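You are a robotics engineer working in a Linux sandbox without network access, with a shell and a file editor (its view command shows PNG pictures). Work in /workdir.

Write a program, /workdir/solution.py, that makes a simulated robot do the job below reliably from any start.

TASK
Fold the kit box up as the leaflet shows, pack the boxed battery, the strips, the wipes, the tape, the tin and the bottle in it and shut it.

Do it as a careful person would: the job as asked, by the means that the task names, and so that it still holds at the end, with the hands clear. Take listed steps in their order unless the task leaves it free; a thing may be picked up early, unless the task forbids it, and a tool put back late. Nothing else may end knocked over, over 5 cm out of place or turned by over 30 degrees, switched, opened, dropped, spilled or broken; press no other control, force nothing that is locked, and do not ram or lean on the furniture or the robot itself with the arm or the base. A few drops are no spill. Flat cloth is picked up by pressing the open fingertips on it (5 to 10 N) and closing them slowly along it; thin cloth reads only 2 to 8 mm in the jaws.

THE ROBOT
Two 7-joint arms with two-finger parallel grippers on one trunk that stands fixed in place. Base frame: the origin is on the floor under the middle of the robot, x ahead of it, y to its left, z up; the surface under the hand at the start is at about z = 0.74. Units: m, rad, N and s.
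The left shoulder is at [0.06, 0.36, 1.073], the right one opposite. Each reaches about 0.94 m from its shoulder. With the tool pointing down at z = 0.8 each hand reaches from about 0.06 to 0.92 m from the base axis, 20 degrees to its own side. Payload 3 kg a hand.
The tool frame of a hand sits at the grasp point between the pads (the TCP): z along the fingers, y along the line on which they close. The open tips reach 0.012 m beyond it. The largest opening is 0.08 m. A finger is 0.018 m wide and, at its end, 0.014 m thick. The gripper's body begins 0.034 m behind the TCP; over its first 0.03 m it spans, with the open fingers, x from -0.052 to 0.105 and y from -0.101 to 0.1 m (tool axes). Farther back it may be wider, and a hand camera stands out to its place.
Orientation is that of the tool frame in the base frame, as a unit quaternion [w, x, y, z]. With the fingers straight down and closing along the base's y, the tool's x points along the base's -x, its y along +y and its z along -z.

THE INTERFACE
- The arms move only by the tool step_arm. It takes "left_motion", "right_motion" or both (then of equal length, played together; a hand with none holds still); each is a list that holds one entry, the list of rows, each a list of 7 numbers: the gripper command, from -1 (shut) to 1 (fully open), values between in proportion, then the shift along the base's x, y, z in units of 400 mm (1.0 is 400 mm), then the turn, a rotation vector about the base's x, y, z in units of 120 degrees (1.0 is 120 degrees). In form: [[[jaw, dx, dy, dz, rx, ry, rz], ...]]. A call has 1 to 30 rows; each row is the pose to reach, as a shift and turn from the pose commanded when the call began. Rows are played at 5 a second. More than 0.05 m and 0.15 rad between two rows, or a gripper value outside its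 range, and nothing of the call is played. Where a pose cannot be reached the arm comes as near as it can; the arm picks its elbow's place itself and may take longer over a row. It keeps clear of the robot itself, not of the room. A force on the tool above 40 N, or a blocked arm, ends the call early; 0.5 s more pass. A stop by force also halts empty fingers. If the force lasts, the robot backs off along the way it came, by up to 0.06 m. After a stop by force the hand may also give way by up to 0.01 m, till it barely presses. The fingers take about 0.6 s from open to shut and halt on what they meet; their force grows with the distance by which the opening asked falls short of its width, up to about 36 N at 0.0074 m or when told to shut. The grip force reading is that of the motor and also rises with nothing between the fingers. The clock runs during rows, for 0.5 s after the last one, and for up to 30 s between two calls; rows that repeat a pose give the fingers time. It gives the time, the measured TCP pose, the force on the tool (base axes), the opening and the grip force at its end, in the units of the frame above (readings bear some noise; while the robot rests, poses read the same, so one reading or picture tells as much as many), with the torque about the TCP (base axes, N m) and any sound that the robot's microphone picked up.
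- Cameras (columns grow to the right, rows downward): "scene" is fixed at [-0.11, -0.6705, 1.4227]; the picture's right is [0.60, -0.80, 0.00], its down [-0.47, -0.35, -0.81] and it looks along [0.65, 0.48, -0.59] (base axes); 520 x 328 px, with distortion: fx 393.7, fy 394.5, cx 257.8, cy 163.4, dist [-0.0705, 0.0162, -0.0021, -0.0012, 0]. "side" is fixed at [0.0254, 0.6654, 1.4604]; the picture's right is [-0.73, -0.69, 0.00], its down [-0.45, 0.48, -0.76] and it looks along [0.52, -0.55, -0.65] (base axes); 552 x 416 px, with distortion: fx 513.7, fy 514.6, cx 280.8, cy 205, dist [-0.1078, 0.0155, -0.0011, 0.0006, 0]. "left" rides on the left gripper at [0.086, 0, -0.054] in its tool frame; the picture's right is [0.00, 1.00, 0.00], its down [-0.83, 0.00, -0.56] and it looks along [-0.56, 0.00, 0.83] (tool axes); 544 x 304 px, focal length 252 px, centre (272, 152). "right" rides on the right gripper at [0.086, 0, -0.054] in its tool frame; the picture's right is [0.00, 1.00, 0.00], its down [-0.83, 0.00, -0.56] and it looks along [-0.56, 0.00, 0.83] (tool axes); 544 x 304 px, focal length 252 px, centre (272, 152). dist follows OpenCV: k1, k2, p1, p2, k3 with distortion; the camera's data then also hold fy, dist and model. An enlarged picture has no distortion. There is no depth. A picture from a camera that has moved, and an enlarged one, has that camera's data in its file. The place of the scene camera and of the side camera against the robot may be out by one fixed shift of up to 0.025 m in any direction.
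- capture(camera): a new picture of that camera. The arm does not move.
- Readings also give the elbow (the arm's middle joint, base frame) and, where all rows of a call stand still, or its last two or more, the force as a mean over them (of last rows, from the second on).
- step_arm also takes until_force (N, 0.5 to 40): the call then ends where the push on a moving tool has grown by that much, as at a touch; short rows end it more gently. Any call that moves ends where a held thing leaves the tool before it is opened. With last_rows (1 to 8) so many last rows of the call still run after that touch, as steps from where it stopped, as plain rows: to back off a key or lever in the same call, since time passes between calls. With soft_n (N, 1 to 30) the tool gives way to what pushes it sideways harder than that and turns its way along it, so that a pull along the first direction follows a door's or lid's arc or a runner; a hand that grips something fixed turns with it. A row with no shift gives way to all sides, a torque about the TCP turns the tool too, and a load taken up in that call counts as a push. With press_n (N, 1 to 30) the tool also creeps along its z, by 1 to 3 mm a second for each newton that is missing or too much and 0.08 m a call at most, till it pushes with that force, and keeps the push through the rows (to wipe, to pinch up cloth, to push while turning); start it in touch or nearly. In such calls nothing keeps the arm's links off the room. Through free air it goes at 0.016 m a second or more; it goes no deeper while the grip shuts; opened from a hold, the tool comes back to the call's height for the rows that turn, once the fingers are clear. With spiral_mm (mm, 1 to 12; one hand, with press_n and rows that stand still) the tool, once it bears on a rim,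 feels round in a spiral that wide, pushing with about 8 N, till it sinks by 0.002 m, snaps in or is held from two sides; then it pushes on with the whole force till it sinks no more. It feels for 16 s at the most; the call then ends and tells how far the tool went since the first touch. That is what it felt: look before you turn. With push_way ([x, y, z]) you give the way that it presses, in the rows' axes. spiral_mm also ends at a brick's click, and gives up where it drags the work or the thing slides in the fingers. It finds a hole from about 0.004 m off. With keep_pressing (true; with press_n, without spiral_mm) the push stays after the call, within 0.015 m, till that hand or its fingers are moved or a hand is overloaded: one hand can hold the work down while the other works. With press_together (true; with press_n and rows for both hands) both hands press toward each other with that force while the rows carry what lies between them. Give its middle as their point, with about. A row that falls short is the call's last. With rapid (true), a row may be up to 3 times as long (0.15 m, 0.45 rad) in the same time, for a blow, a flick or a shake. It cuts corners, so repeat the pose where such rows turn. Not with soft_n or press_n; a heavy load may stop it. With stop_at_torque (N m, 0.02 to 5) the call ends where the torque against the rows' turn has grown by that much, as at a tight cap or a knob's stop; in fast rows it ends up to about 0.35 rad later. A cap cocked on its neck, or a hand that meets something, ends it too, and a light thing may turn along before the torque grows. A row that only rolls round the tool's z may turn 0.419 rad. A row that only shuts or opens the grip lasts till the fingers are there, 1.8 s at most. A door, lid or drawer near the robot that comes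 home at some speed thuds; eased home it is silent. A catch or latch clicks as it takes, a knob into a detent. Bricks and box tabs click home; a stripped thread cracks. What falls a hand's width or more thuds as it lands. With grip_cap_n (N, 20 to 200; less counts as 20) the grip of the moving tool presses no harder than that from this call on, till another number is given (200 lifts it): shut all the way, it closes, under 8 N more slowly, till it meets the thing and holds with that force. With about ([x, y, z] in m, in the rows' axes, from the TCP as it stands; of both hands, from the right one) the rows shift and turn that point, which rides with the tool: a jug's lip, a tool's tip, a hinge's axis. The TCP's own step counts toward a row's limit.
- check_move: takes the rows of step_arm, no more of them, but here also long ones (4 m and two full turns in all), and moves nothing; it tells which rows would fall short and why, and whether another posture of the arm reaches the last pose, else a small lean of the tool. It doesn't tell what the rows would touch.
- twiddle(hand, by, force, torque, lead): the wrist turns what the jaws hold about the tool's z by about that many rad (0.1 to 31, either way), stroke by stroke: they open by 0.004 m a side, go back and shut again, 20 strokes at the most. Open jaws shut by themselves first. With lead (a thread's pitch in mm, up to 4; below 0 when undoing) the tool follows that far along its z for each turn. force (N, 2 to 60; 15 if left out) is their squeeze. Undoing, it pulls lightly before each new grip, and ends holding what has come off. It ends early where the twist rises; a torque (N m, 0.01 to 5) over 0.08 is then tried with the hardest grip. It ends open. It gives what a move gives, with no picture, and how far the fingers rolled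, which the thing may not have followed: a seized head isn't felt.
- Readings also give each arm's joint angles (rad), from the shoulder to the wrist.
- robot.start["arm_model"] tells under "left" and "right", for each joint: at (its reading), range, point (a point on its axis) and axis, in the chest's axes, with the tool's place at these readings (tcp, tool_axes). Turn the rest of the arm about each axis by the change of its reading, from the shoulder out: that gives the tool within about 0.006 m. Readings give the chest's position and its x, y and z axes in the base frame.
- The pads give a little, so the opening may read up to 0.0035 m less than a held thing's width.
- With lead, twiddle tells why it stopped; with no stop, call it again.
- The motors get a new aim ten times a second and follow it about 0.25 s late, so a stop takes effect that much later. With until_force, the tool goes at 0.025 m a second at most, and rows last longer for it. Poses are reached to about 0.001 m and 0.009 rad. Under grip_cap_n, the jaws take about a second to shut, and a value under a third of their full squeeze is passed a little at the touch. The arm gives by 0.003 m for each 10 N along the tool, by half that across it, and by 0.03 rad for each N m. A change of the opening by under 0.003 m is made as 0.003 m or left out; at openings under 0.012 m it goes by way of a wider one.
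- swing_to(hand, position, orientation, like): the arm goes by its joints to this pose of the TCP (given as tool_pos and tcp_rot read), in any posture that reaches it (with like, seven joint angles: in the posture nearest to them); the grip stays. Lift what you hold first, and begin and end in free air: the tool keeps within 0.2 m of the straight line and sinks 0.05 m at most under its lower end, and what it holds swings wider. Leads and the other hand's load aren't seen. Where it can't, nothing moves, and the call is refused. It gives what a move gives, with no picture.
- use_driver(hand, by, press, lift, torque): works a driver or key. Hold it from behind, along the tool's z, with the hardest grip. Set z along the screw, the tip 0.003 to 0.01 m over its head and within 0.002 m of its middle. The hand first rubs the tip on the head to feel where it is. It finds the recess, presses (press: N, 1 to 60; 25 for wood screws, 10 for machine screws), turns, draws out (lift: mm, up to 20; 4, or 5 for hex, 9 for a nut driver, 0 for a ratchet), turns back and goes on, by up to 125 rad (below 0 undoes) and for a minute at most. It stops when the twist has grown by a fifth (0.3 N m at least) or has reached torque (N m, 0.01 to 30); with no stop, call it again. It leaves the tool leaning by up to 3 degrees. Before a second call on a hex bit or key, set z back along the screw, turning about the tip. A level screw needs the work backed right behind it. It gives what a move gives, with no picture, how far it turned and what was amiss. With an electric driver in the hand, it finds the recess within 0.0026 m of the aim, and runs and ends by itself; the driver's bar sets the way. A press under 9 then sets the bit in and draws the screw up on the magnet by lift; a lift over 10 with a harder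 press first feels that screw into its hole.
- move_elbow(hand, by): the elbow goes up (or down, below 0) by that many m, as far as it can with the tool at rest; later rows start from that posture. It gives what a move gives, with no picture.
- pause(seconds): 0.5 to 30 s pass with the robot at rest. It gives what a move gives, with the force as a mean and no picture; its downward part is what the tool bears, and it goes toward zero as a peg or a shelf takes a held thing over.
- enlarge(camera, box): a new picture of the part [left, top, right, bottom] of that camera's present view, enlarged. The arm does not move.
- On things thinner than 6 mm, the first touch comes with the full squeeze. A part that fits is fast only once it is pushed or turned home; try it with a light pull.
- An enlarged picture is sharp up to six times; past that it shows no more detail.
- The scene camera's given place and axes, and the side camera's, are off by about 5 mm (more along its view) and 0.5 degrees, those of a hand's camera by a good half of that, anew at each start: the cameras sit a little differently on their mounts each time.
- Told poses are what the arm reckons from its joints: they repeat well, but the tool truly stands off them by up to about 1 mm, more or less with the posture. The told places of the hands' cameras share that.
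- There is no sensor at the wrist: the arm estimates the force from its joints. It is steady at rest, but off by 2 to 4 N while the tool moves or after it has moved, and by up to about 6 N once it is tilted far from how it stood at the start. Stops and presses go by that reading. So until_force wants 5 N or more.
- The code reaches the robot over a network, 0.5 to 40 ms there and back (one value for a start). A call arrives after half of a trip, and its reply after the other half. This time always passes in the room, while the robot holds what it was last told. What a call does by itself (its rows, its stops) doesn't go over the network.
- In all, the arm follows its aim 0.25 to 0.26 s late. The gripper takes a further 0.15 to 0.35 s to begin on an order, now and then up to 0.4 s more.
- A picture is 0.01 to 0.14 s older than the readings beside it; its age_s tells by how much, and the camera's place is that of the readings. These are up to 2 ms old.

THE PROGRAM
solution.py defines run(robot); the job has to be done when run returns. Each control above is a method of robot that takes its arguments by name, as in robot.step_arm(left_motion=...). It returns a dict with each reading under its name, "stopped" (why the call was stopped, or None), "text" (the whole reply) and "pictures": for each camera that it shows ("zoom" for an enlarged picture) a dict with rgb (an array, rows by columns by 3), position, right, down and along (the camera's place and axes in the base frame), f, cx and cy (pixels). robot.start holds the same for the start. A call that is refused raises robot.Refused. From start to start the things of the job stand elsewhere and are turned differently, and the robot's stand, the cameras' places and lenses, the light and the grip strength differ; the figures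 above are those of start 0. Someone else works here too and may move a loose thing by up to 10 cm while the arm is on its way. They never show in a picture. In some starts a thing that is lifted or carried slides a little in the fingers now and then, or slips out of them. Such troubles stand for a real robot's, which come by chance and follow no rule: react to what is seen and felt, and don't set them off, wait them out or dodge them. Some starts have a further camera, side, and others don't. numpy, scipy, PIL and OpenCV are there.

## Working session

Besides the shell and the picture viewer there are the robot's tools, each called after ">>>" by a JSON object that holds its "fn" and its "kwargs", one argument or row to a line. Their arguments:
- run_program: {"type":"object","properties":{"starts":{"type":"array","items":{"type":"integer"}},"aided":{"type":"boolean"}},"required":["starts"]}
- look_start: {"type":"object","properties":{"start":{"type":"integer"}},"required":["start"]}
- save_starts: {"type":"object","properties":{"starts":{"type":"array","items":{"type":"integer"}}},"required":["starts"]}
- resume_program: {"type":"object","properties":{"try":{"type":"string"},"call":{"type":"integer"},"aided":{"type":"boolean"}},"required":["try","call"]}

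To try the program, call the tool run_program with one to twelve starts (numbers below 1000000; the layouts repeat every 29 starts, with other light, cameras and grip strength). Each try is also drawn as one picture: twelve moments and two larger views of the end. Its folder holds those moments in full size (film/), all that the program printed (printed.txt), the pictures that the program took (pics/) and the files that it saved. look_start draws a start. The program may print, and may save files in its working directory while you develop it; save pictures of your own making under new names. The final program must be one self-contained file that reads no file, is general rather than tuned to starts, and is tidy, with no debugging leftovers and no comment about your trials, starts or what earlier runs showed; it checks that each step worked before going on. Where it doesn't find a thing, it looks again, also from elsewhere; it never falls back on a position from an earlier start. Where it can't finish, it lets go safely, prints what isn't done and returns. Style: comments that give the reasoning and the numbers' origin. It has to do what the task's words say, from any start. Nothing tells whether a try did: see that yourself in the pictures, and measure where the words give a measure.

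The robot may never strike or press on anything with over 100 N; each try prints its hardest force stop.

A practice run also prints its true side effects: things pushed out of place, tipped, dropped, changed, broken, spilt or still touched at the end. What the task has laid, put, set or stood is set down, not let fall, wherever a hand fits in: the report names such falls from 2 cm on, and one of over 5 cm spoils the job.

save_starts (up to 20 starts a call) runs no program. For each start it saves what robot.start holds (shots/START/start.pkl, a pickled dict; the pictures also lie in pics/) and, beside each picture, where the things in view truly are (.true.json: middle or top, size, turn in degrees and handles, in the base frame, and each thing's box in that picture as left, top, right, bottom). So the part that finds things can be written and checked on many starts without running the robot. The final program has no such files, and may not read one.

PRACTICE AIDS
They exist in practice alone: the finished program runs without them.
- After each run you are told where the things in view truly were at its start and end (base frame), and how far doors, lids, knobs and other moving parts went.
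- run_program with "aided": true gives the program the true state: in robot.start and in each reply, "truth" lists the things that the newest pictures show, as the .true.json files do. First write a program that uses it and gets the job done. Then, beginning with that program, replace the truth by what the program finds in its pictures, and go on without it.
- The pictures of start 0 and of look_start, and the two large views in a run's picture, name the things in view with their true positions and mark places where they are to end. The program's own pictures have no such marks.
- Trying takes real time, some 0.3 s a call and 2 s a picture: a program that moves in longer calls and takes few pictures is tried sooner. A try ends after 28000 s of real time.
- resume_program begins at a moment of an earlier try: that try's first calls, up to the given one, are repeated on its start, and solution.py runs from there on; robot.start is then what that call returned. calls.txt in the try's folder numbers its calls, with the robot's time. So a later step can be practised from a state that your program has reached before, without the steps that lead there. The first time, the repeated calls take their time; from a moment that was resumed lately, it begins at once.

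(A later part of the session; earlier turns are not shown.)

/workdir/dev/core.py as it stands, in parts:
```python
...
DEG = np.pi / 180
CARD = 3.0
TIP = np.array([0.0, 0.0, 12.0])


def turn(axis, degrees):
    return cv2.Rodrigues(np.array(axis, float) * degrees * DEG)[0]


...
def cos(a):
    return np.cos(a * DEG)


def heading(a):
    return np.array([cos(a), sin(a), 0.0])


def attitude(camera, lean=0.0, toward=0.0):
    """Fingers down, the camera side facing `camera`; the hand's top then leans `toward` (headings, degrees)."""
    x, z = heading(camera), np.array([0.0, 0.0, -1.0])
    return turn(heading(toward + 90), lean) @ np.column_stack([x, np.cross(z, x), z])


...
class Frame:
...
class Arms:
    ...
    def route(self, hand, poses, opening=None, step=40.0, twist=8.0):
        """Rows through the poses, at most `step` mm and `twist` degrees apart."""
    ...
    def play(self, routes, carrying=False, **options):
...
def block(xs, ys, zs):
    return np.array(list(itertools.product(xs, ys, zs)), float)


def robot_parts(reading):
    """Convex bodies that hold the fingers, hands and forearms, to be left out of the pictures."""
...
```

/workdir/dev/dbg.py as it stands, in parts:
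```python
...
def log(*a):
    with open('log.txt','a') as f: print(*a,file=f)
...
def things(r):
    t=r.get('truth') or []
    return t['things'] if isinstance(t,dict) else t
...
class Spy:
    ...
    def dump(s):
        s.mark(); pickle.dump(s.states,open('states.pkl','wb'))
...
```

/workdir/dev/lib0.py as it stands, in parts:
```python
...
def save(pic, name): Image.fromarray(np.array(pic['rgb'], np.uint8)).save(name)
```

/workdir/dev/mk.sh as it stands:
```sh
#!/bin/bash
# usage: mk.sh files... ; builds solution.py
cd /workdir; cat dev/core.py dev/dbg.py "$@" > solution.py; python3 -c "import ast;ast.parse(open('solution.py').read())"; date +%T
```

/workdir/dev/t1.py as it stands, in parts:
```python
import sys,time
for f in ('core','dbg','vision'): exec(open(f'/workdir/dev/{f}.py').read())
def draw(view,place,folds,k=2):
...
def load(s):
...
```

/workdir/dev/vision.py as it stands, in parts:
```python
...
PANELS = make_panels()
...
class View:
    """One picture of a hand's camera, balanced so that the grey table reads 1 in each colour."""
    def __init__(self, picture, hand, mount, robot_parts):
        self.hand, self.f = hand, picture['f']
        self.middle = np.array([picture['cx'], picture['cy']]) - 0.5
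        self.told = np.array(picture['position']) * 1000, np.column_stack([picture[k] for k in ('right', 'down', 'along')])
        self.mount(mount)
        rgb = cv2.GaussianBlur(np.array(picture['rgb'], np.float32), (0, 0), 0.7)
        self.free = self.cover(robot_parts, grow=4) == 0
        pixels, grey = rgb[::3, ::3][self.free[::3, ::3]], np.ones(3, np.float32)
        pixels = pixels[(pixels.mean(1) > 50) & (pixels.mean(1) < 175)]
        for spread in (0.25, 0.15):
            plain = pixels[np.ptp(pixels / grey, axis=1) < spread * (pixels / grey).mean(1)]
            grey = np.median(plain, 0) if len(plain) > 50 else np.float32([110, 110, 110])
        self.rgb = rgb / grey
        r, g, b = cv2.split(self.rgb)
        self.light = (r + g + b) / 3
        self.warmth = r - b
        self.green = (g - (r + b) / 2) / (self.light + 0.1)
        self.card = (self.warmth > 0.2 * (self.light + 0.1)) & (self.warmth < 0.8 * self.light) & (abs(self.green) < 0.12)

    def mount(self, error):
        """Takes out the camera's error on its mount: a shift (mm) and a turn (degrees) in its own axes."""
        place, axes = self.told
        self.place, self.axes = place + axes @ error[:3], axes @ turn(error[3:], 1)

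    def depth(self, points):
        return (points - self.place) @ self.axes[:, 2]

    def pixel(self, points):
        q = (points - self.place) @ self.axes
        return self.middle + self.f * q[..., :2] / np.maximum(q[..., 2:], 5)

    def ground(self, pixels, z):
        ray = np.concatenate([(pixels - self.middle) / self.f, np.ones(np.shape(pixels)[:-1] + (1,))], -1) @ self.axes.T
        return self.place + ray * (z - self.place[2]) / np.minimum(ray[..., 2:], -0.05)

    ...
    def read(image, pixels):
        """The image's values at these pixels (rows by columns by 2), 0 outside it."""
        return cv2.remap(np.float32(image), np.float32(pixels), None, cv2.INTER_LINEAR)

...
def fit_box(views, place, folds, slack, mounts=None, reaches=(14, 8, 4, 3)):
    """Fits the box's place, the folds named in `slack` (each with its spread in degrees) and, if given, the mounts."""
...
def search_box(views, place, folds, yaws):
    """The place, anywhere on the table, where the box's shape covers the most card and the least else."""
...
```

View /workdir/tmp/t.png

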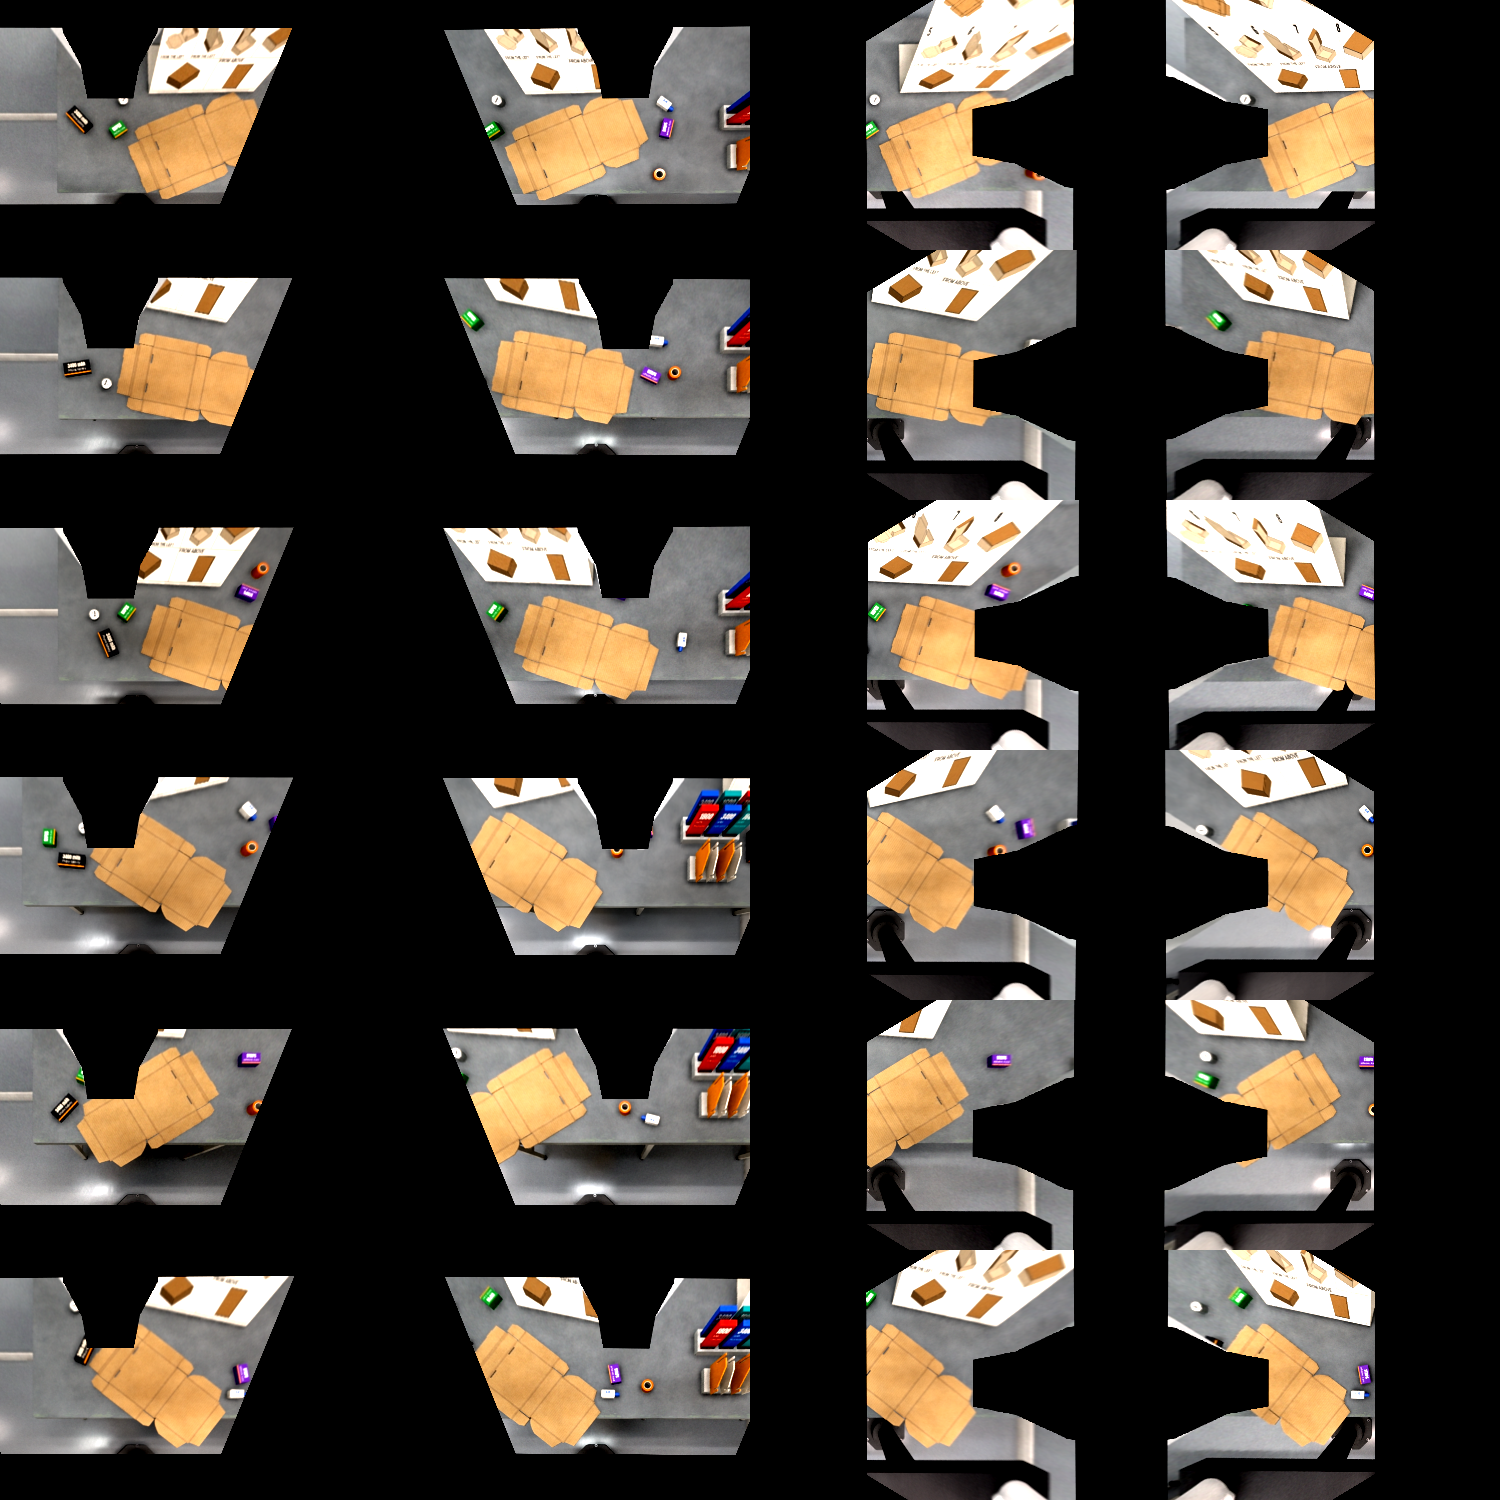

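```bash
cd /workdir && cat > dev/data.py <<'E'
exec(open('/workdir/dev/t1.py').read().split("if __name__")[0])
import json,glob
def all_views():
    out=[]
    for s in (29,30,31,32,33,51):
        v,views=load(s); T={x['name']:x for r in v for x in things(r)}
        p=search_box(views[2:4],Frame(500,0,0),{},range(0,360,6)); f=fit_box(views[2:4],p,{},{}); m={'left':np.zeros(6),'right':np.zeros(6)}; f=fit_box(views,f.place,{},{},m,(8,4,3,3))
        out.append((s,views,T,f.place))
    for s in range(29):
        d=pickle.load(open(f'/workdir/shots/{s}/start.pkl','rb')); T={}
        for f in glob.glob(f'/workdir/shots/{s}/pics/*.true.json'):
            j=json.load(open(f)); j=j['things'] if isinstance(j,dict) else j
            T.update({x['name']:x for x in j})
        b=T['kit box']
        out.append((s,[View(d['pictures'][h],h,np.zeros(6),robot_parts(d)) for h in('left','right')],T,Frame(b['centre'][0]*1000,b['centre'][1]*1000,b['yaw'])))
    return out
NAMES={'battery':'boxed battery','strips':'strips','wipes':'wipes','tape':'tape','tin':'tin','bottle':'bottle'}
E
cat > dev/t3.py <<'E'
exec(open('/workdir/dev/data.py').read())
tiles={n:[] for n in NAMES}
for s,views,T,place in all_views():
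    for w in views:
        for n,tn in NAMES.items():
            if tn not in T: continue
            x=T[tn]; c=np.array(x['centre'])*1000; c[2]=x['foot_top_z'][1]*1000
            p=w.pixel(c)
            if not(15<p[0]<529 and 15<p[1]<289) or not w.free[int(p[1]),int(p[0])] or w.depth(c)<50: continue
            a=np.arange(-56,56,1.4); U,V=np.meshgrid(a,-a); P=c+U[...,None]*heading(x['yaw'])+V[...,None]*heading(x['yaw']+90)
            im=w.read(w.rgb,w.pixel(P)); tiles[n].append(np.uint8(np.clip(im*110,0,255)))
rows=[]
for n,t in tiles.items():
    print(n,len(t)); t=(t+[t[0]*0]*60)[:60]; rows+=[np.hstack(t[i:i+20]) for i in (0,20,40)]
Image.fromarray(np.vstack(rows)).save('/workdir/tmp/t.png')
E
python3 dev/t3.py
```

```text
battery 29
strips 48
wipes 46
tape 37
tin 41
bottle 40
```

View /workdir/tmp/t.png

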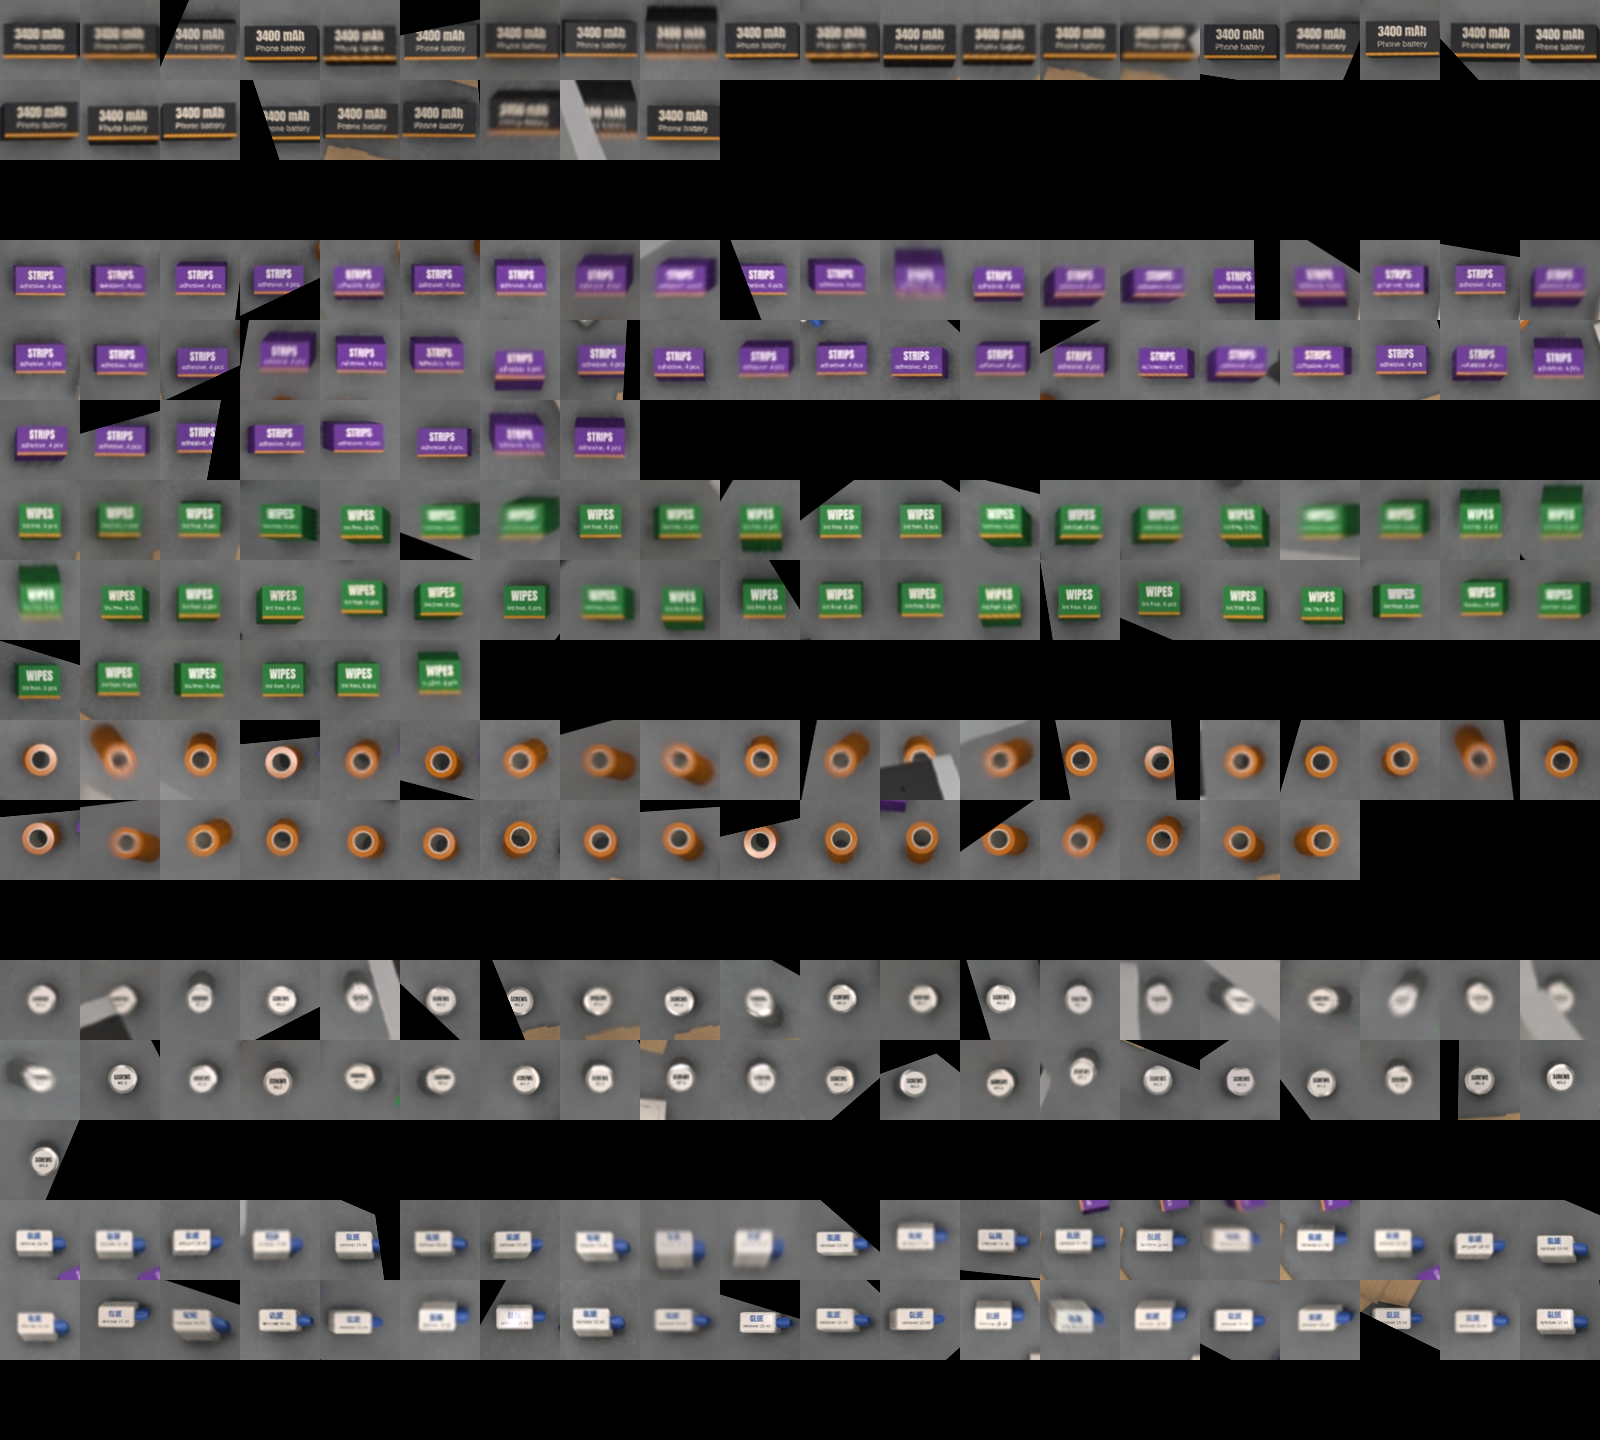

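```bash
cd /workdir && cat > dev/things.py <<'E'


# ---------------------------------------------------------------- the things to pack

# Length, width and height, and the colour that gives each away.
ITEMS = {'battery': (102, 48, 17, 'dark'), 'strips': (70, 40, 16, 'purple'), 'wipes': (58, 46, 18, 'green'),
         'tape': (44, 44, 20, 'orange'), 'tin': (40, 40, 18, 'white'), 'bottle': (70, 30, 18, 'blue')}
ROUND = ('tape', 'tin')
Spot = collections.namedtuple('Spot', 'middle yaw score')


def footprints(name, yaw):
    """The item's convex parts seen from above, about its middle; the bottle is a body and a cap."""
    length, width = ITEMS[name][:2]
    if name in ROUND:
        return [np.array([heading(a) * width / 2 for a in range(0, 360, 15)])]
    parts = ((-35, 15, 15), (15, 35, 7)) if name == 'bottle' else ((-length / 2, length / 2, width / 2),)
    return [block((a, b), (-half, half), (0,)) @ turn(UP, yaw).T for a, b, half in parts]


def colours(view):
    r, g, b = cv2.split(view.rgb)
    light = view.light + 0.1
    return dict(dark=(view.light < 0.62) & (np.ptp(view.rgb, axis=2) < 0.13),
                purple=np.minimum(r, b) - g > 0.1 * light, green=g - np.maximum(r, b) > 0.14 * light,
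                orange=(view.warmth > 0.8 * light) & (g - b > 0.2 * light), blue=b - np.maximum(r, g) > 0.22 * light,
                white=(view.light > 1.33) & (abs(view.warmth) < 0.2 * light), glare=view.light > 1.55)


def filled(mask):
    out = np.zeros(mask.shape, np.uint8)
    return cv2.drawContours(out, cv2.findContours(np.uint8(mask), cv2.RETR_EXTERNAL, cv2.CHAIN_APPROX_SIMPLE)[0], -1, 1, -1)


def fit_item(view, name, evidence, middle, yaws, cell, reach):
    """Slides the item's outline over the picture as seen from above on the level of the item's top."""
    length, _, height, _ = ITEMS[name]
    top = middle + UP * height / 2
    shrink = 1 - height / (view.place[2] - top[2] + height)
    slant = (view.place - top)[:2] * (1 - shrink)
    n, m = int((length * 0.56 + min(np.linalg.norm(slant), 45) + 6) / cell), int(reach / cell)
    steps = np.arange(-n - m, n + m + 1) * cell
    plan = view.plan(evidence, top[0] + steps, top[1] + steps, top[2])
    best, rim = Spot(middle, 0, -1), np.ones((2 * round(4.4 / cell) + 1,) * 2, np.uint8)
    for yaw in yaws:
        face, body = np.zeros((2, 2 * n + 1, 2 * n + 1), np.uint8)
        for part in footprints(name, yaw):
            for image, corners in ((face, part[:, :2]), (body, np.vstack([part[:, :2], part[:, :2] * shrink + slant]))):
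                cv2.fillConvexPoly(image, cv2.convexHull(np.int32((corners[:, ::-1] / cell + n) * 16)), 1, shift=4)
        # The sides of the tin and the bottle are about as grey as the table, so they tell nothing.
        inside, around = face if name in ('tin', 'bottle') else body, cv2.dilate(body, rim) - body
        score = cv2.matchTemplate(plan, np.float32(inside / inside.sum() - around / max(around.sum(), 1)), cv2.TM_CCORR) / 2
        i, j = np.unravel_index(score.argmax(), score.shape)
        if score[i, j] > best.score:
            best = Spot(middle + np.array([i - m, j - m, 0]) * cell, yaw, float(score[i, j]))
    return best


def find_item(view, name, level, near=None, radius=np.inf):
    """Every place where the picture shows the item lying on the given level, with a score of up to 1."""
    length, width, height, key = ITEMS[name]
    if view.colours is None:
        view.colours = colours(view)
    has = view.colours
    # The cartons bear white print and an orange stripe; the tape's top may be lost in glare.
    more = {'tape': has['glare'] & ~has['white'], 'tin': False, 'bottle': has['white']}.get(name, has['orange'] | has['white'])
    own = filled(cv2.morphologyEx(np.uint8((has[key] | more) & view.free), cv2.MORPH_CLOSE, np.ones((3, 3), np.uint8)))
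    evidence = np.where(own, 1, -1) * view.free
    seeds = cv2.morphologyEx(np.uint8((has[key] | more if name == 'tape' else has[key]) & view.free), cv2.MORPH_CLOSE, np.ones((5, 5), np.uint8))
    _, _, stats, centres = cv2.connectedComponentsWithStats(filled(seeds))
    spots = []
    for area, centre in zip(stats[1:, 4], centres[1:]):
        middle = view.ground(centre, level + height / 2)
        size = area * (view.depth(middle) / view.f) ** 3 * view.f / (view.place[2] - middle[2]) / (300 if key == 'blue' else length * width)
        if area < 12 or not 0.3 < size < 4 or near is not None and np.linalg.norm((middle - near)[:2]) > radius + length / 2:
            continue
        turns = [0] if name in ROUND else np.arange(0, 360 if name == 'bottle' else 180, 10)
        spot = fit_item(view, name, evidence, middle, turns, 2.5, 35)
        for span in (6, 2) if spot.score > 0.35 else ():
            turns = [0] if name in ROUND else spot.yaw + np.linspace(-span, span, 5)
            spot = fit_item(view, name, evidence, spot.middle, turns, 0.8, 5)
        spots.append(spot)
    return spots


# ---------------------------------------------------------------- the room

class Leaflet:
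    """The leaflet's stand: a wedge, 193 mm deep and 265 mm high, behind the foot of its printed face."""

    def __init__(self, a, b, level):
        self.half, self.middle = np.linalg.norm(b - a) / 2, np.r_[(a + b) / 2, level]
        self.axes = turn(UP, np.degrees(np.arctan2(*(b - a)[::-1])) - 90)

    def gap(self, points):
        """How far each point is from it, at least."""
        deep, aside, high = np.moveaxis((points - self.middle) @ self.axes, -1, 0)
        slope = (abs(deep - 96.5) - 96.5 * (1 - high / 265)) * cos(20)
        return np.where((slope > 0) & (abs(aside) > self.half), np.hypot(slope, abs(aside) - self.half),
                        np.maximum(slope, abs(aside) - self.half))


def find_leaflet(views, box):
    """Seen from above, only the foot of the big white sheet lies at the same place in all the pictures."""
    level, cell = box.origin[2], 3.0
    xs, ys, points = np.arange(box.origin[0], 1250, cell), np.arange(-650, 650, cell), []
    for view in views:
        white = view.plan(filled((view.light > 1.33) & (abs(view.warmth) < 0.2 * view.light) & view.free), xs, ys, level) > 0.5
        white = cv2.morphologyEx(np.uint8(white), cv2.MORPH_OPEN, np.ones((3, 3), np.uint8))
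        _, labels, stats, _ = cv2.connectedComponentsWithStats(white)
        sheet = (labels > 0) & (stats[labels, 4] * cell ** 2 > 8000)
        first, free = sheet.argmax(0), view.plan(view.free, xs, ys, level) > 0.99
        points += [(xs[i] - cell / 2, ys[j]) for j, i in enumerate(first) if i > 3 and free[i - 3, j]]
    points, best = np.array(points).reshape(-1, 2), []
    for angle in np.arange(-35, 35, 1.0) if len(points) else ():
        across = points @ heading(angle)[:2]
        counts, bins = np.histogram(across, np.arange(0, 1500, 3))
        peak = bins[np.convolve(counts, [1, 1, 1], 'same').argmax()] + 1.5
        best = max(best, points[abs(across - peak) < 5], key=len)
    if len(best) < 60:
        return None
    best = best[np.argsort(best[:, 1])]
    best = max(np.split(best, np.flatnonzero(np.diff(best[:, 1]) > 40) + 1), key=len)
    line = np.polyfit(best[:, 1], best[:, 0], 1)
    return Leaflet(*[np.array([np.polyval(line, y), y]) for y in best[[0, -1], 1]], level)


def find_table_edge(views, box):
    """The x of the table's near edge: a step in brightness all along y, at the same place in all the pictures."""
    xs, ys = np.arange(120, box.origin[0] - 50, 2.0), np.arange(-560, 440, 4.0)
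    steps = []
    for view in views:
        plain = cv2.erode(np.uint8(view.free & ~view.card), np.ones((5, 5), np.uint8))
        light = np.where(view.plan(plain, xs, ys, box.origin[2]) > 0.99, view.plan(view.light, xs, ys, box.origin[2]), np.nan)
        steps.append(np.nan_to_num(np.clip(abs(light[4:] - light[:-4]) - 0.02, 0, 0.08)).sum(1))
    return xs[2:-2][np.argmax(np.sqrt(steps).sum(0))], np.sqrt(steps).sum(0), xs[2:-2]
E
python3 - <<'E'
s=open('/workdir/dev/vision.py').read()
s=s.replace("        self.mount(mount)\n        rgb","        self.mount(mount)\n        self.colours = None\n        rgb")
open('/workdir/dev/vision.py','w').write(s)
s=open('/workdir/dev/core.py').read()
s=s.replace("CARD = 3.0\n","CARD = 3.0\nUP = np.array([0.0, 0.0, 1.0])\n")
open('/workdir/dev/core.py','w').write(s)
E
sed -i "s/('core','dbg','vision')/('core','dbg','vision','things')/" dev/t1.py
cat > dev/t4.py <<'E'
exec(open('/workdir/dev/data.py').read())
good={n:[] for n in NAMES}; bad={n:[] for n in NAMES}; miss=[]; tt=0; nv=0
for s,views,T,place in all_views():
    if s>28:
        L=find_leaflet(views,place); x=T['box leaflet']; c=np.array(x.get('middle',x.get('centre')))*1000
        e,sc,xs=find_table_edge(views[2:],place); o=sc[abs(xs-e)>16]
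        print(s,'leaflet',np.round(L.middle[:2]+L.axes[:2,0]*96.5-c[:2]),round(L.half),round(np.degrees(np.arctan2(L.axes[1,0],L.axes[0,0]))-90-x['yaw'],1),'edge',e,'%.1f next %.1f at %d'%(sc.max(),o.max(),xs[abs(xs-e)>16][o.argmax()]))
    for k,w in enumerate(views):
        nv+=1
        for n,tn in NAMES.items():
            t0=time.time(); spots=find_item(w,n,740); tt+=time.time()-t0
            if tn not in T: 
                bad[n]+=[(round(sp.score,2),s,k,np.round(sp.middle[:2]).tolist(),'?') for sp in spots]; continue
            x=T[tn]; c=np.array(x['centre'])*1000; hit=False
            for sp in spots:
                d=sp.middle-c
                if np.hypot(*d[:2])<20:
                    hit=True; per=360 if n=='bottle' else 180
                    good[n].append((sp.score,np.hypot(*d[:2]),0 if n in ROUND else abs((sp.yaw-x['yaw']+per/2)%per-per/2),np.linalg.norm(c-w.place),s,k))
                else: bad[n].append((round(sp.score,2),s,k,np.round(sp.middle[:2]).tolist()))
            p=w.pixel(c)
            if not hit and 25<p[0]<519 and 25<p[1]<279 and w.free[int(p[1])-8:int(p[1])+8,int(p[0])-8:int(p[0])+8].all(): miss.append((n,s,k,int(np.linalg.norm(c-w.place))))
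print('s/view',tt/nv)
for n in NAMES:
    g=np.array(good[n]); c=g[(g[:,4]>28)&(g[:,0]>.7)]
    print(n,len(g),'score pct',np.round(np.percentile(g[:,0],[5,20,50,90]),2),'err',np.round(np.percentile(c[:,1],[50,90,100]),1),'yaw',np.round(np.percentile(c[:,2],[50,90,100]),1),'bad',sorted(bad[n])[::-1][:4])
print(miss)
E
python3 dev/t4.py
```

```text
29 leaflet [3. 2.] 228 0.2 edge 280.0 18.5 next 14.9 at 162Traceback (most recent call last):
  File "/workdir/dev/t4.py", line 5, in <module>
    L=find_leaflet(views,place); x=T['box leaflet']; c=np.array(x.get('middle',x.get('centre')))*1000
                                   ~^^^^^^^^^^^^^^^
KeyError: 'box leaflet'
```

```bash
cd /workdir && python3 - <<'E'
import json,glob
for s in range(29):
    T={}
    for f in glob.glob(f'/workdir/shots/{s}/pics/*.true.json'):
        j=json.load(open(f)); j=j['things'] if isinstance(j,dict) else j
        T.update({x['name']:x for x in j})
    if s==0: print(T['box leaflet'])
    print(s,'L' if 'box leaflet' in T else '-',[n for n in ('boxed battery','strips','wipes','tape','tin','bottle') if n not in T],end='; ')
E
sed -i "s/L=find_leaflet(views,place); x=T\['box leaflet'\]/L=find_leaflet(views,place); x=T.get('box leaflet',dict(middle=[0,0,0],yaw=-90))/" dev/t4.py; python3 dev/t4.py
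```

```text
29 leaflet [3. 2.] 228 0.2 edge 280.0 18.5 next 14.9 at 162
30 leaflet [903.  -5.] 221 -10.0 edge 380.0 16.0 next 15.0 at 160
31 leaflet [4. 2.] 225 0.5 edge 332.0 15.3 next 14.9 at 164
32 leaflet [967.  37.] 221 12.8 edge 166.0 14.9 next 14.2 at 432
33 leaflet [1006.  186.] 223 -4.2 edge 480.0 15.5 next 15.1 at 162
51 leaflet [ 6. -1.] 224 0.5 edge 162.0 15.0 next 14.6 at 380
s/view 0.09639367292512138
battery 31 score pct [0.48 0.65 0.88 0.94] err [2.2 6.6 8.1] yaw [0. 1. 2.] bad [(0.6, 32, 7, [385.0, -175.0]), (0.57, 32, 3, [403.0, -296.0]), (0.55, 51, 3, [632.0, -854.0]), (0.54, 51, 7, [321.0, -162.0])]
strips 51 score pct [0.6  0.8  0.88 0.91] err [2.  3.7 4.9] yaw [1. 2. 2.] bad [(0.36, 13, 0, [864.0, -239.0])]
wipes 55 score pct [0.42 0.84 0.88 0.94] err [1.2 2.3 4.6] yaw [1. 3. 4.] bad []
tape 43 score pct [0.27 0.39 0.78 0.9 ] err [2.  2.9 3.9] yaw [0. 0. 0.] bad [(0.6, 29, 4, [1090.0, -539.0]), (0.53, 32, 3, [634.0, -607.0]), (0.52, 33, 3, [701.0, -755.0]), (0.5, 33, 3, [687.0, -656.0])]
tin 41 score pct [0.53 0.78 0.81 0.86] err [2.8 3.7 4.1] yaw [0. 0. 0.] bad [(0.83, 30, 5, [320.0, -111.0]), (0.78, 51, 2, [474.0, -234.0]), (0.78, 17, 0, [842.0, -371.0]), (0.77, 51, 6, [472.0, -235.0])]
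bottle 42 score pct [0.81 0.91 0.93 0.94] err [2.4 3.6 3.9] yaw [1.5 3.3 4. ] bad [(0.8, 7, 1, [650.0, -422.0]), (0.76, 19, 1, [529.0, -387.0]), (0.72, 17, 0, [851.0, -361.0]), (0.66, 32, 3, [877.0, -871.0])]
[('tin', 32, 5, 811)]Traceback (most recent call last):
  File "<stdin>", line 7, in <module>
KeyError: 'box leaflet'
```

```bash
cd /workdir && cat > dev/t5.py <<'E'
exec(open('/workdir/dev/data.py').read())
tiles=[]
for s,views,T,place in all_views():
    for k,w in enumerate(views):
        for n,tn in NAMES.items():
            for sp in find_item(w,n,740):
                ok=tn in T and np.hypot(*(sp.middle-np.array(T[tn]['centre'])*1000)[:2])<20
                if (ok and sp.score<0.62) or (not ok and sp.score>0.58):
                    a=np.arange(-70,70,1.25); top=sp.middle+UP*ITEMS[n][2]/2
                    im=np.ascontiguousarray(np.uint8(np.clip(np.stack([w.plan(w.rgb[...,c]*(0.6+0.4*w.free),top[0]+a,top[1]+a,top[2]) for c in range(3)],-1)*110,0,255)))
                    cv2.putText(im,f'{n[:4]} {s}.{k} {sp.score:.2f}',(1,10),0,0.36,(0,255,0) if ok else (255,60,60),1); tiles.append(im)
sheet(tiles,'/workdir/tmp/t.png',12)
E
python3 dev/t5.py
```

```text
(no output)
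```

View /workdir/tmp/t.png

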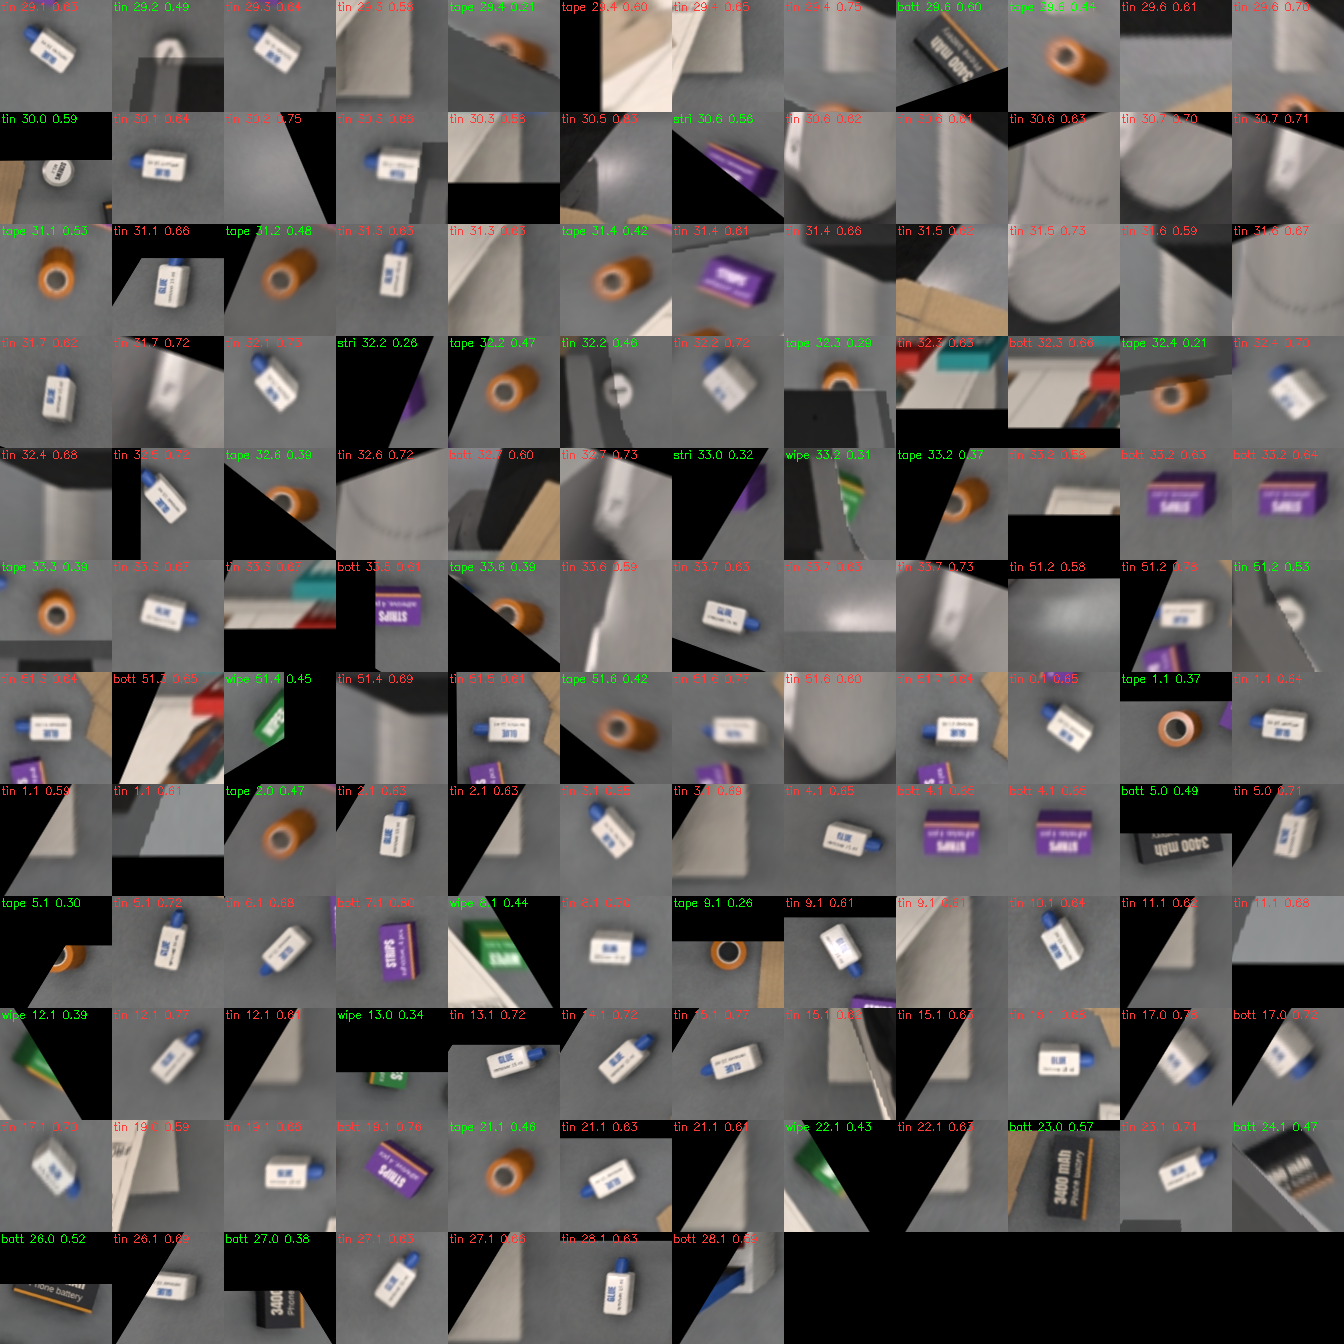

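```bash
cd /workdir && python3 - <<'E'
s=open('dev/things.py').read()
s=s.replace("orange=(view.warmth > 0.8 * light) & (g - b > 0.2 * light), blue=b - np.maximum(r, g) > 0.22 * light,",
"orange=(view.warmth > 0.66 * light) & (r - g > 0.33 * light), blue=(b - g > 0.22 * light) & (g > r),")
s=s.replace("(view.light < 0.62) & (np.ptp","(view.light < 0.68) & (np.ptp")
s=s.replace('''def filled(mask):
    out = np.zeros(mask.shape, np.uint8)
    return cv2.drawContours(out, cv2.findContours(np.uint8(mask), cv2.RETR_EXTERNAL, cv2.CHAIN_APPROX_SIMPLE)[0], -1, 1, -1)
''','''def filled(mask, convex=False):
    """The mask with its cracks closed and its holes filled."""
    mask = cv2.morphologyEx(np.uint8(mask), cv2.MORPH_CLOSE, np.ones((3, 3), np.uint8))
    for outline in cv2.findContours(mask, cv2.RETR_EXTERNAL, cv2.CHAIN_APPROX_SIMPLE)[0]:
        cv2.fillPoly(mask, [cv2.convexHull(outline) if convex else outline], 1)
    return mask
''')
a=s.index("    more = {'tape'"); b=s.index("    spots = []")
s=s[:a]+'''    main = (has[key] | has['glare'] & ~has['white'] if name == 'tape' else has[key]) & view.free
    more = False if name in ROUND else has['white'] if name == 'bottle' else has['orange'] | has['white']
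    seeds = filled(main, convex=name == 'tape')
    evidence = np.where(filled(seeds | more & view.free), 1, -1) * view.free
    _, _, stats, centres = cv2.connectedComponentsWithStats(seeds)
'''+s[b:]
s=s.replace('''        spots.append(spot)
    return spots''','''        steps, top = np.arange(-38, 39, 2.0), spot.middle + UP * height / 2
        if name != 'tin' or view.plan(has['blue'], top[0] + steps, top[1] + steps, top[2]).mean() < 0.005:
            spots.append(spot)
    return spots


def agree(views, name, level, possible):
    """Where the pictures agree that the item lies: look-alikes off the table's level shift from view to view."""
    spots = [(spot, view) for view in views for spot in find_item(view, name, level) if spot.score > 0.45 and possible(spot.middle)]
    groups = [[(other, view) for other, view in spots if np.linalg.norm(other.middle - spot.middle) < 14] for spot, _ in spots]
    group = max(groups, key=lambda g: sum(spot.score - 0.55 for spot, _ in g), default=[])
    if not any(spot.score > 0.7 for spot, _ in group):
        return None
    return max(group, key=lambda g: g[0].score - np.linalg.norm(g[0].middle - g[1].place) / 2000)[0]''')
a=s.index("def find_table_edge")
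s=s[:a]+'''def find_table_edge(views, box):
    """The table's near edge, as (x at y = 0, slope): a long step in brightness, at the same place in all the pictures."""
    xs, ys = np.arange(190, box.origin[0] - 40, 2.0), np.arange(-560, 440, 5.0)
    steps, best = [], (0, None)
    for view in views:
        plain = cv2.erode(np.uint8(view.free & ~view.card), np.ones((5, 5), np.uint8))
        light = np.where(view.plan(plain, xs, ys, box.origin[2]) > 0.99, view.plan(view.light, xs, ys, box.origin[2]), np.nan)
        steps.append(np.nan_to_num(np.clip(abs(light[4:] - light[:-4]) - 0.02, 0, 0.08)))
    for slope in np.arange(-0.1, 0.101, 0.01):
        shear = np.float32([[1, 0, 0], [-slope * 2.5, 1, -slope * ys[0] / 2]])
        score = sum(np.sqrt(cv2.warpAffine(step, shear, step.shape[::-1]).sum(1)) for step in steps)
        best = max(best, (score.max(), (xs[2 + score.argmax()], slope)), key=lambda b: b[0])
    return best[1]
'''
open('dev/things.py','w').write(s)
s=open('dev/t4.py').read()
s=s.replace("e,sc,xs=find_table_edge(views[2:],place); o=sc[abs(xs-e)>16]","e=find_table_edge(views[2:],place)")
s=s.replace(""",'edge',e,'%.1f next %.1f at %d'%(sc.max(),o.max(),xs[abs(xs-e)>16][o.argmax()]))""",""",'edge',np.round(e,2))
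        o=''
        for n,tn in NAMES.items():
            sp=agree(views,n,740,lambda p:p[0]>e[0] and L.gap(p)>10)
            o+=f' {n}:'+('none' if sp is None else '%.2f/%.1f'%(sp.score,np.hypot(*(sp.middle-np.array(T[tn]['centre'])*1000)[:2]) if tn in T else -1))
        print(o)""")
open('dev/t4.py','w').write(s)
E
python3 dev/t4.py | cut -c1-260
```

```text
29 leaflet [3. 2.] 228 0.2 edge [280.  -0.]
 battery:0.83/1.0 strips:0.92/1.2 wipes:0.86/1.6 tape:0.92/0.4 tin:0.89/1.4 bottle:0.93/1.3
30 leaflet [903.  -5.] 221 -10.0 edge [ 3.78e+02 -1.00e-02]
 battery:0.92/3.2 strips:0.89/1.9 wipes:0.92/1.2 tape:0.93/1.7 tin:0.86/2.9 bottle:0.93/1.8
31 leaflet [4. 2.] 225 0.5 edge [332.  -0.]
 battery:0.77/7.4 strips:0.91/2.0 wipes:0.94/0.8 tape:0.92/1.5 tin:0.86/2.8 bottle:0.91/2.8
32 leaflet [967.  37.] 221 12.8 edge [432.  -0.]
 battery:0.91/2.4 strips:0.89/2.7 wipes:0.91/2.5 tape:0.90/1.7 tin:0.83/2.5 bottle:0.94/3.5
33 leaflet [1006.  186.] 223 -4.2 edge [480.  -0.]
 battery:0.93/2.1 strips:0.81/2.0 wipes:0.80/0.4 tape:0.94/2.1 tin:0.80/2.6 bottle:0.93/3.6
51 leaflet [ 6. -1.] 224 0.5 edge [382.  -0.]
 battery:0.75/1.4 strips:0.91/4.4 wipes:0.85/1.1 tape:0.93/2.5 tin:0.84/2.3 bottle:0.93/1.7
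s/view 0.07592962597900967
battery 31 score pct [0.49 0.58 0.75 0.92] err [2.1 4.9 7.4] yaw [1. 1. 1.] bad [(0.7, 51, 3, [352.0, -284.0]), (0.58, 32, 6, [138.0, 541.0]), (0.55, 32, 7, [390.0, -179.0]), (0.55, 31, 6, [103.0, 589.0])]
strips 51 score pct [0.6  0.81 0.88 0.92] err [1.9 3.3 4.9] yaw [1.  1.1 2. ] bad [(0.36, 13, 0, [864.0, -239.0])]
wipes 56 score pct [0.43 0.77 0.86 0.94] err [1.1 2.5 6.5] yaw [1.  3.9 5. ] bad []
tape 45 score pct [0.42 0.71 0.9  0.93] err [1.5 2.7 3.7] yaw [0. 0. 0.] bad [(0.61, 31, 5, [899.0, 397.0]), (0.54, 32, 3, [872.0, -826.0]), (0.54, 31, 5, [1099.0, 395.0]), (0.53, 51, 3, [807.0, -855.0])]
tin 41 score pct [0.53 0.78 0.81 0.86] err [2.8 3.7 4.1] yaw [0. 0. 0.] bad [(0.83, 30, 5, [320.0, -111.0]), (0.75, 30, 2, [327.0, 688.0]), (0.74, 29, 4, [272.0, -422.0]), (0.73, 33, 7, [60.0, 270.0])]
bottle 40 score pct [0.81 0.91 0.93 0.94] err [2.4 3.6 3.9] yaw [2.  3.4 4. ] bad [(0.72, 17, 0, [851.0, -361.0]), (0.66, 32, 3, [877.0, -871.0]), (0.65, 51, 3, [836.0, -936.0]), (0.59, 28, 1, [719.0, -762.0])]
[('tin', 32, 5, 811)]
```

```bash
cd /workdir && python3 - <<'E'
s=open('dev/things.py').read()
s=s.replace("""    return dict(dark=(view.light < 0.68) & (np.ptp(view.rgb, axis=2) < 0.13),""","""    plain = np.ptp(view.rgb, axis=2) < 0.13
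    return dict(black=plain & (view.light < 0.53), dark=plain & (view.light < 0.68),""")
s=s.replace("(102, 48, 17, 'dark')","(102, 48, 17, 'black')")
s=s.replace("def find_item(view, name, level, near=None, radius=np.inf):","def find_item(view, name, level, near=None, radius=np.inf, key=None):")
s=s.replace("    length, width, height, key = ITEMS[name]\n    if view.colours","    length, width, height = ITEMS[name][:3]\n    key = key or ITEMS[name][3]\n    if view.colours")
s=s.replace("""            spots.append(spot)
    return spots
""","""            spots.append(spot)
    # Black turns to dark grey in a reflection, but shadows are dark grey too: the better of both readings counts.
    spots = sorted(spots + (find_item(view, name, level, near, radius, 'dark') if key == 'black' else []), key=lambda s: -s.score)
    return [spot for k, spot in enumerate(spots) if all(np.linalg.norm(spot.middle - s.middle) > 25 for s in spots[:k])]
""")
open('dev/things.py','w').write(s)
E
cat > dev/t6.py <<'E'
exec(open('/workdir/dev/data.py').read())
E={n:[] for n in NAMES}
for s,views,T,place in all_views()[:6]:
    for k,w in enumerate(views):
        for n,tn in NAMES.items():
            if tn not in T: continue
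            c=np.array(T[tn]['centre'])*1000; c[2]=740+ITEMS[n][2]/2
            for sp in find_item(w,n,740,c,30):
                d=sp.middle-c
                if sp.score>.75 and np.hypot(*d[:2])<20:
                    r=(c-w.place)[:2]; r/=np.linalg.norm(r); a=heading(T[tn]['yaw'])
                    E[n].append((d[0],d[1],d[:2]@r,d@a,d@heading(T[tn]['yaw']+90),sp.score))
for n,e in E.items(): print(n,len(e),'mean x,y,radial,long,across',np.round(np.mean(e,0),1),'sd',np.round(np.std(e,0),1))
E
python3 dev/t6.py
```

```text
battery 12 mean x,y,radial,long,across [-0.8 -1.1 -1.7  0.2  0.1  0.9] sd [1.6 2.1 2.  1.2 2.7 0. ]
strips 19 mean x,y,radial,long,across [ 0.6 -0.3  0.4 -0.5  1.   0.9] sd [1.4 1.7 1.3 1.4 1.4 0. ]
wipes 20 mean x,y,radial,long,across [ 0.5  0.6  0.6 -0.   0.6  0.8] sd [1.5 1.2 1.4 0.9 1.7 0. ]
tape 17 mean x,y,radial,long,across [ 0.8  0.3  0.7  0.6 -0.5  0.9] sd [1.3 1.1 1.1 1.1 1.3 0. ]
tin 16 mean x,y,radial,long,across [-2.  -1.  -1.4  0.2  0.8  0.8] sd [1.2 1.4 1.8 2.3 1.6 0. ]
bottle 17 mean x,y,radial,long,across [-0.7  1.4 -1.8  0.3 -1.1  0.9] sd [1.2 1.6 1.  1.7 1.6 0. ]
```

```bash
cd /workdir
cat > dev/x.py <<'E'
def run(robot):
    arms=Arms(robot); out=[(robot.start['pictures'][h],h,{k:v for k,v in robot.start.items() if k!='pictures'}) for h in('left','right')]
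    for L,Rr,op in ((((380,260,1140),attitude(180,12,0)),((380,-300,1140),attitude(180,12,0)),80),
                 (((380,260,1140),attitude(180,12,0)),((380,-300,1140),attitude(180,12,0)),0),
                 (((520,170,1080),attitude(90)),((520,-230,1080),attitude(270)),0),
                 (((720,300,1090),attitude(20,15,200)),((720,-350,1090),attitude(340,15,160)),80)):
        routes={}
        for h,(p,R) in (('left',L),('right',Rr)):
            q,Q=arms.aim[h]
            routes[h]=arms.route(h,[(np.array([q[0],q[1],max(q[2],1060)]),Q)]+[(np.array(p,float),R)]*3,op)
        arms.play(routes); log(arms.last['text'][:300] if 'reach' in arms.last['text'] else '',arms.last['clock'],arms.last['left_joint angles'],arms.last['right_joint angles'])
        for h in('left','right'):
            r=robot.capture(camera=h); out.append((r['pictures'][h],h,dict(arms.last,truth=r.get('truth'))))
    for c,_,_ in out: c['rgb']=np.array(c['rgb'],np.uint8)
    pickle.dump(out,open('views.pkl','wb'))
E
dev/mk.sh dev/x.py; df -h /workdir | tail -1
```

```text
22:39:29
/dev/vda        252G  1.9G   80G   3% /
```

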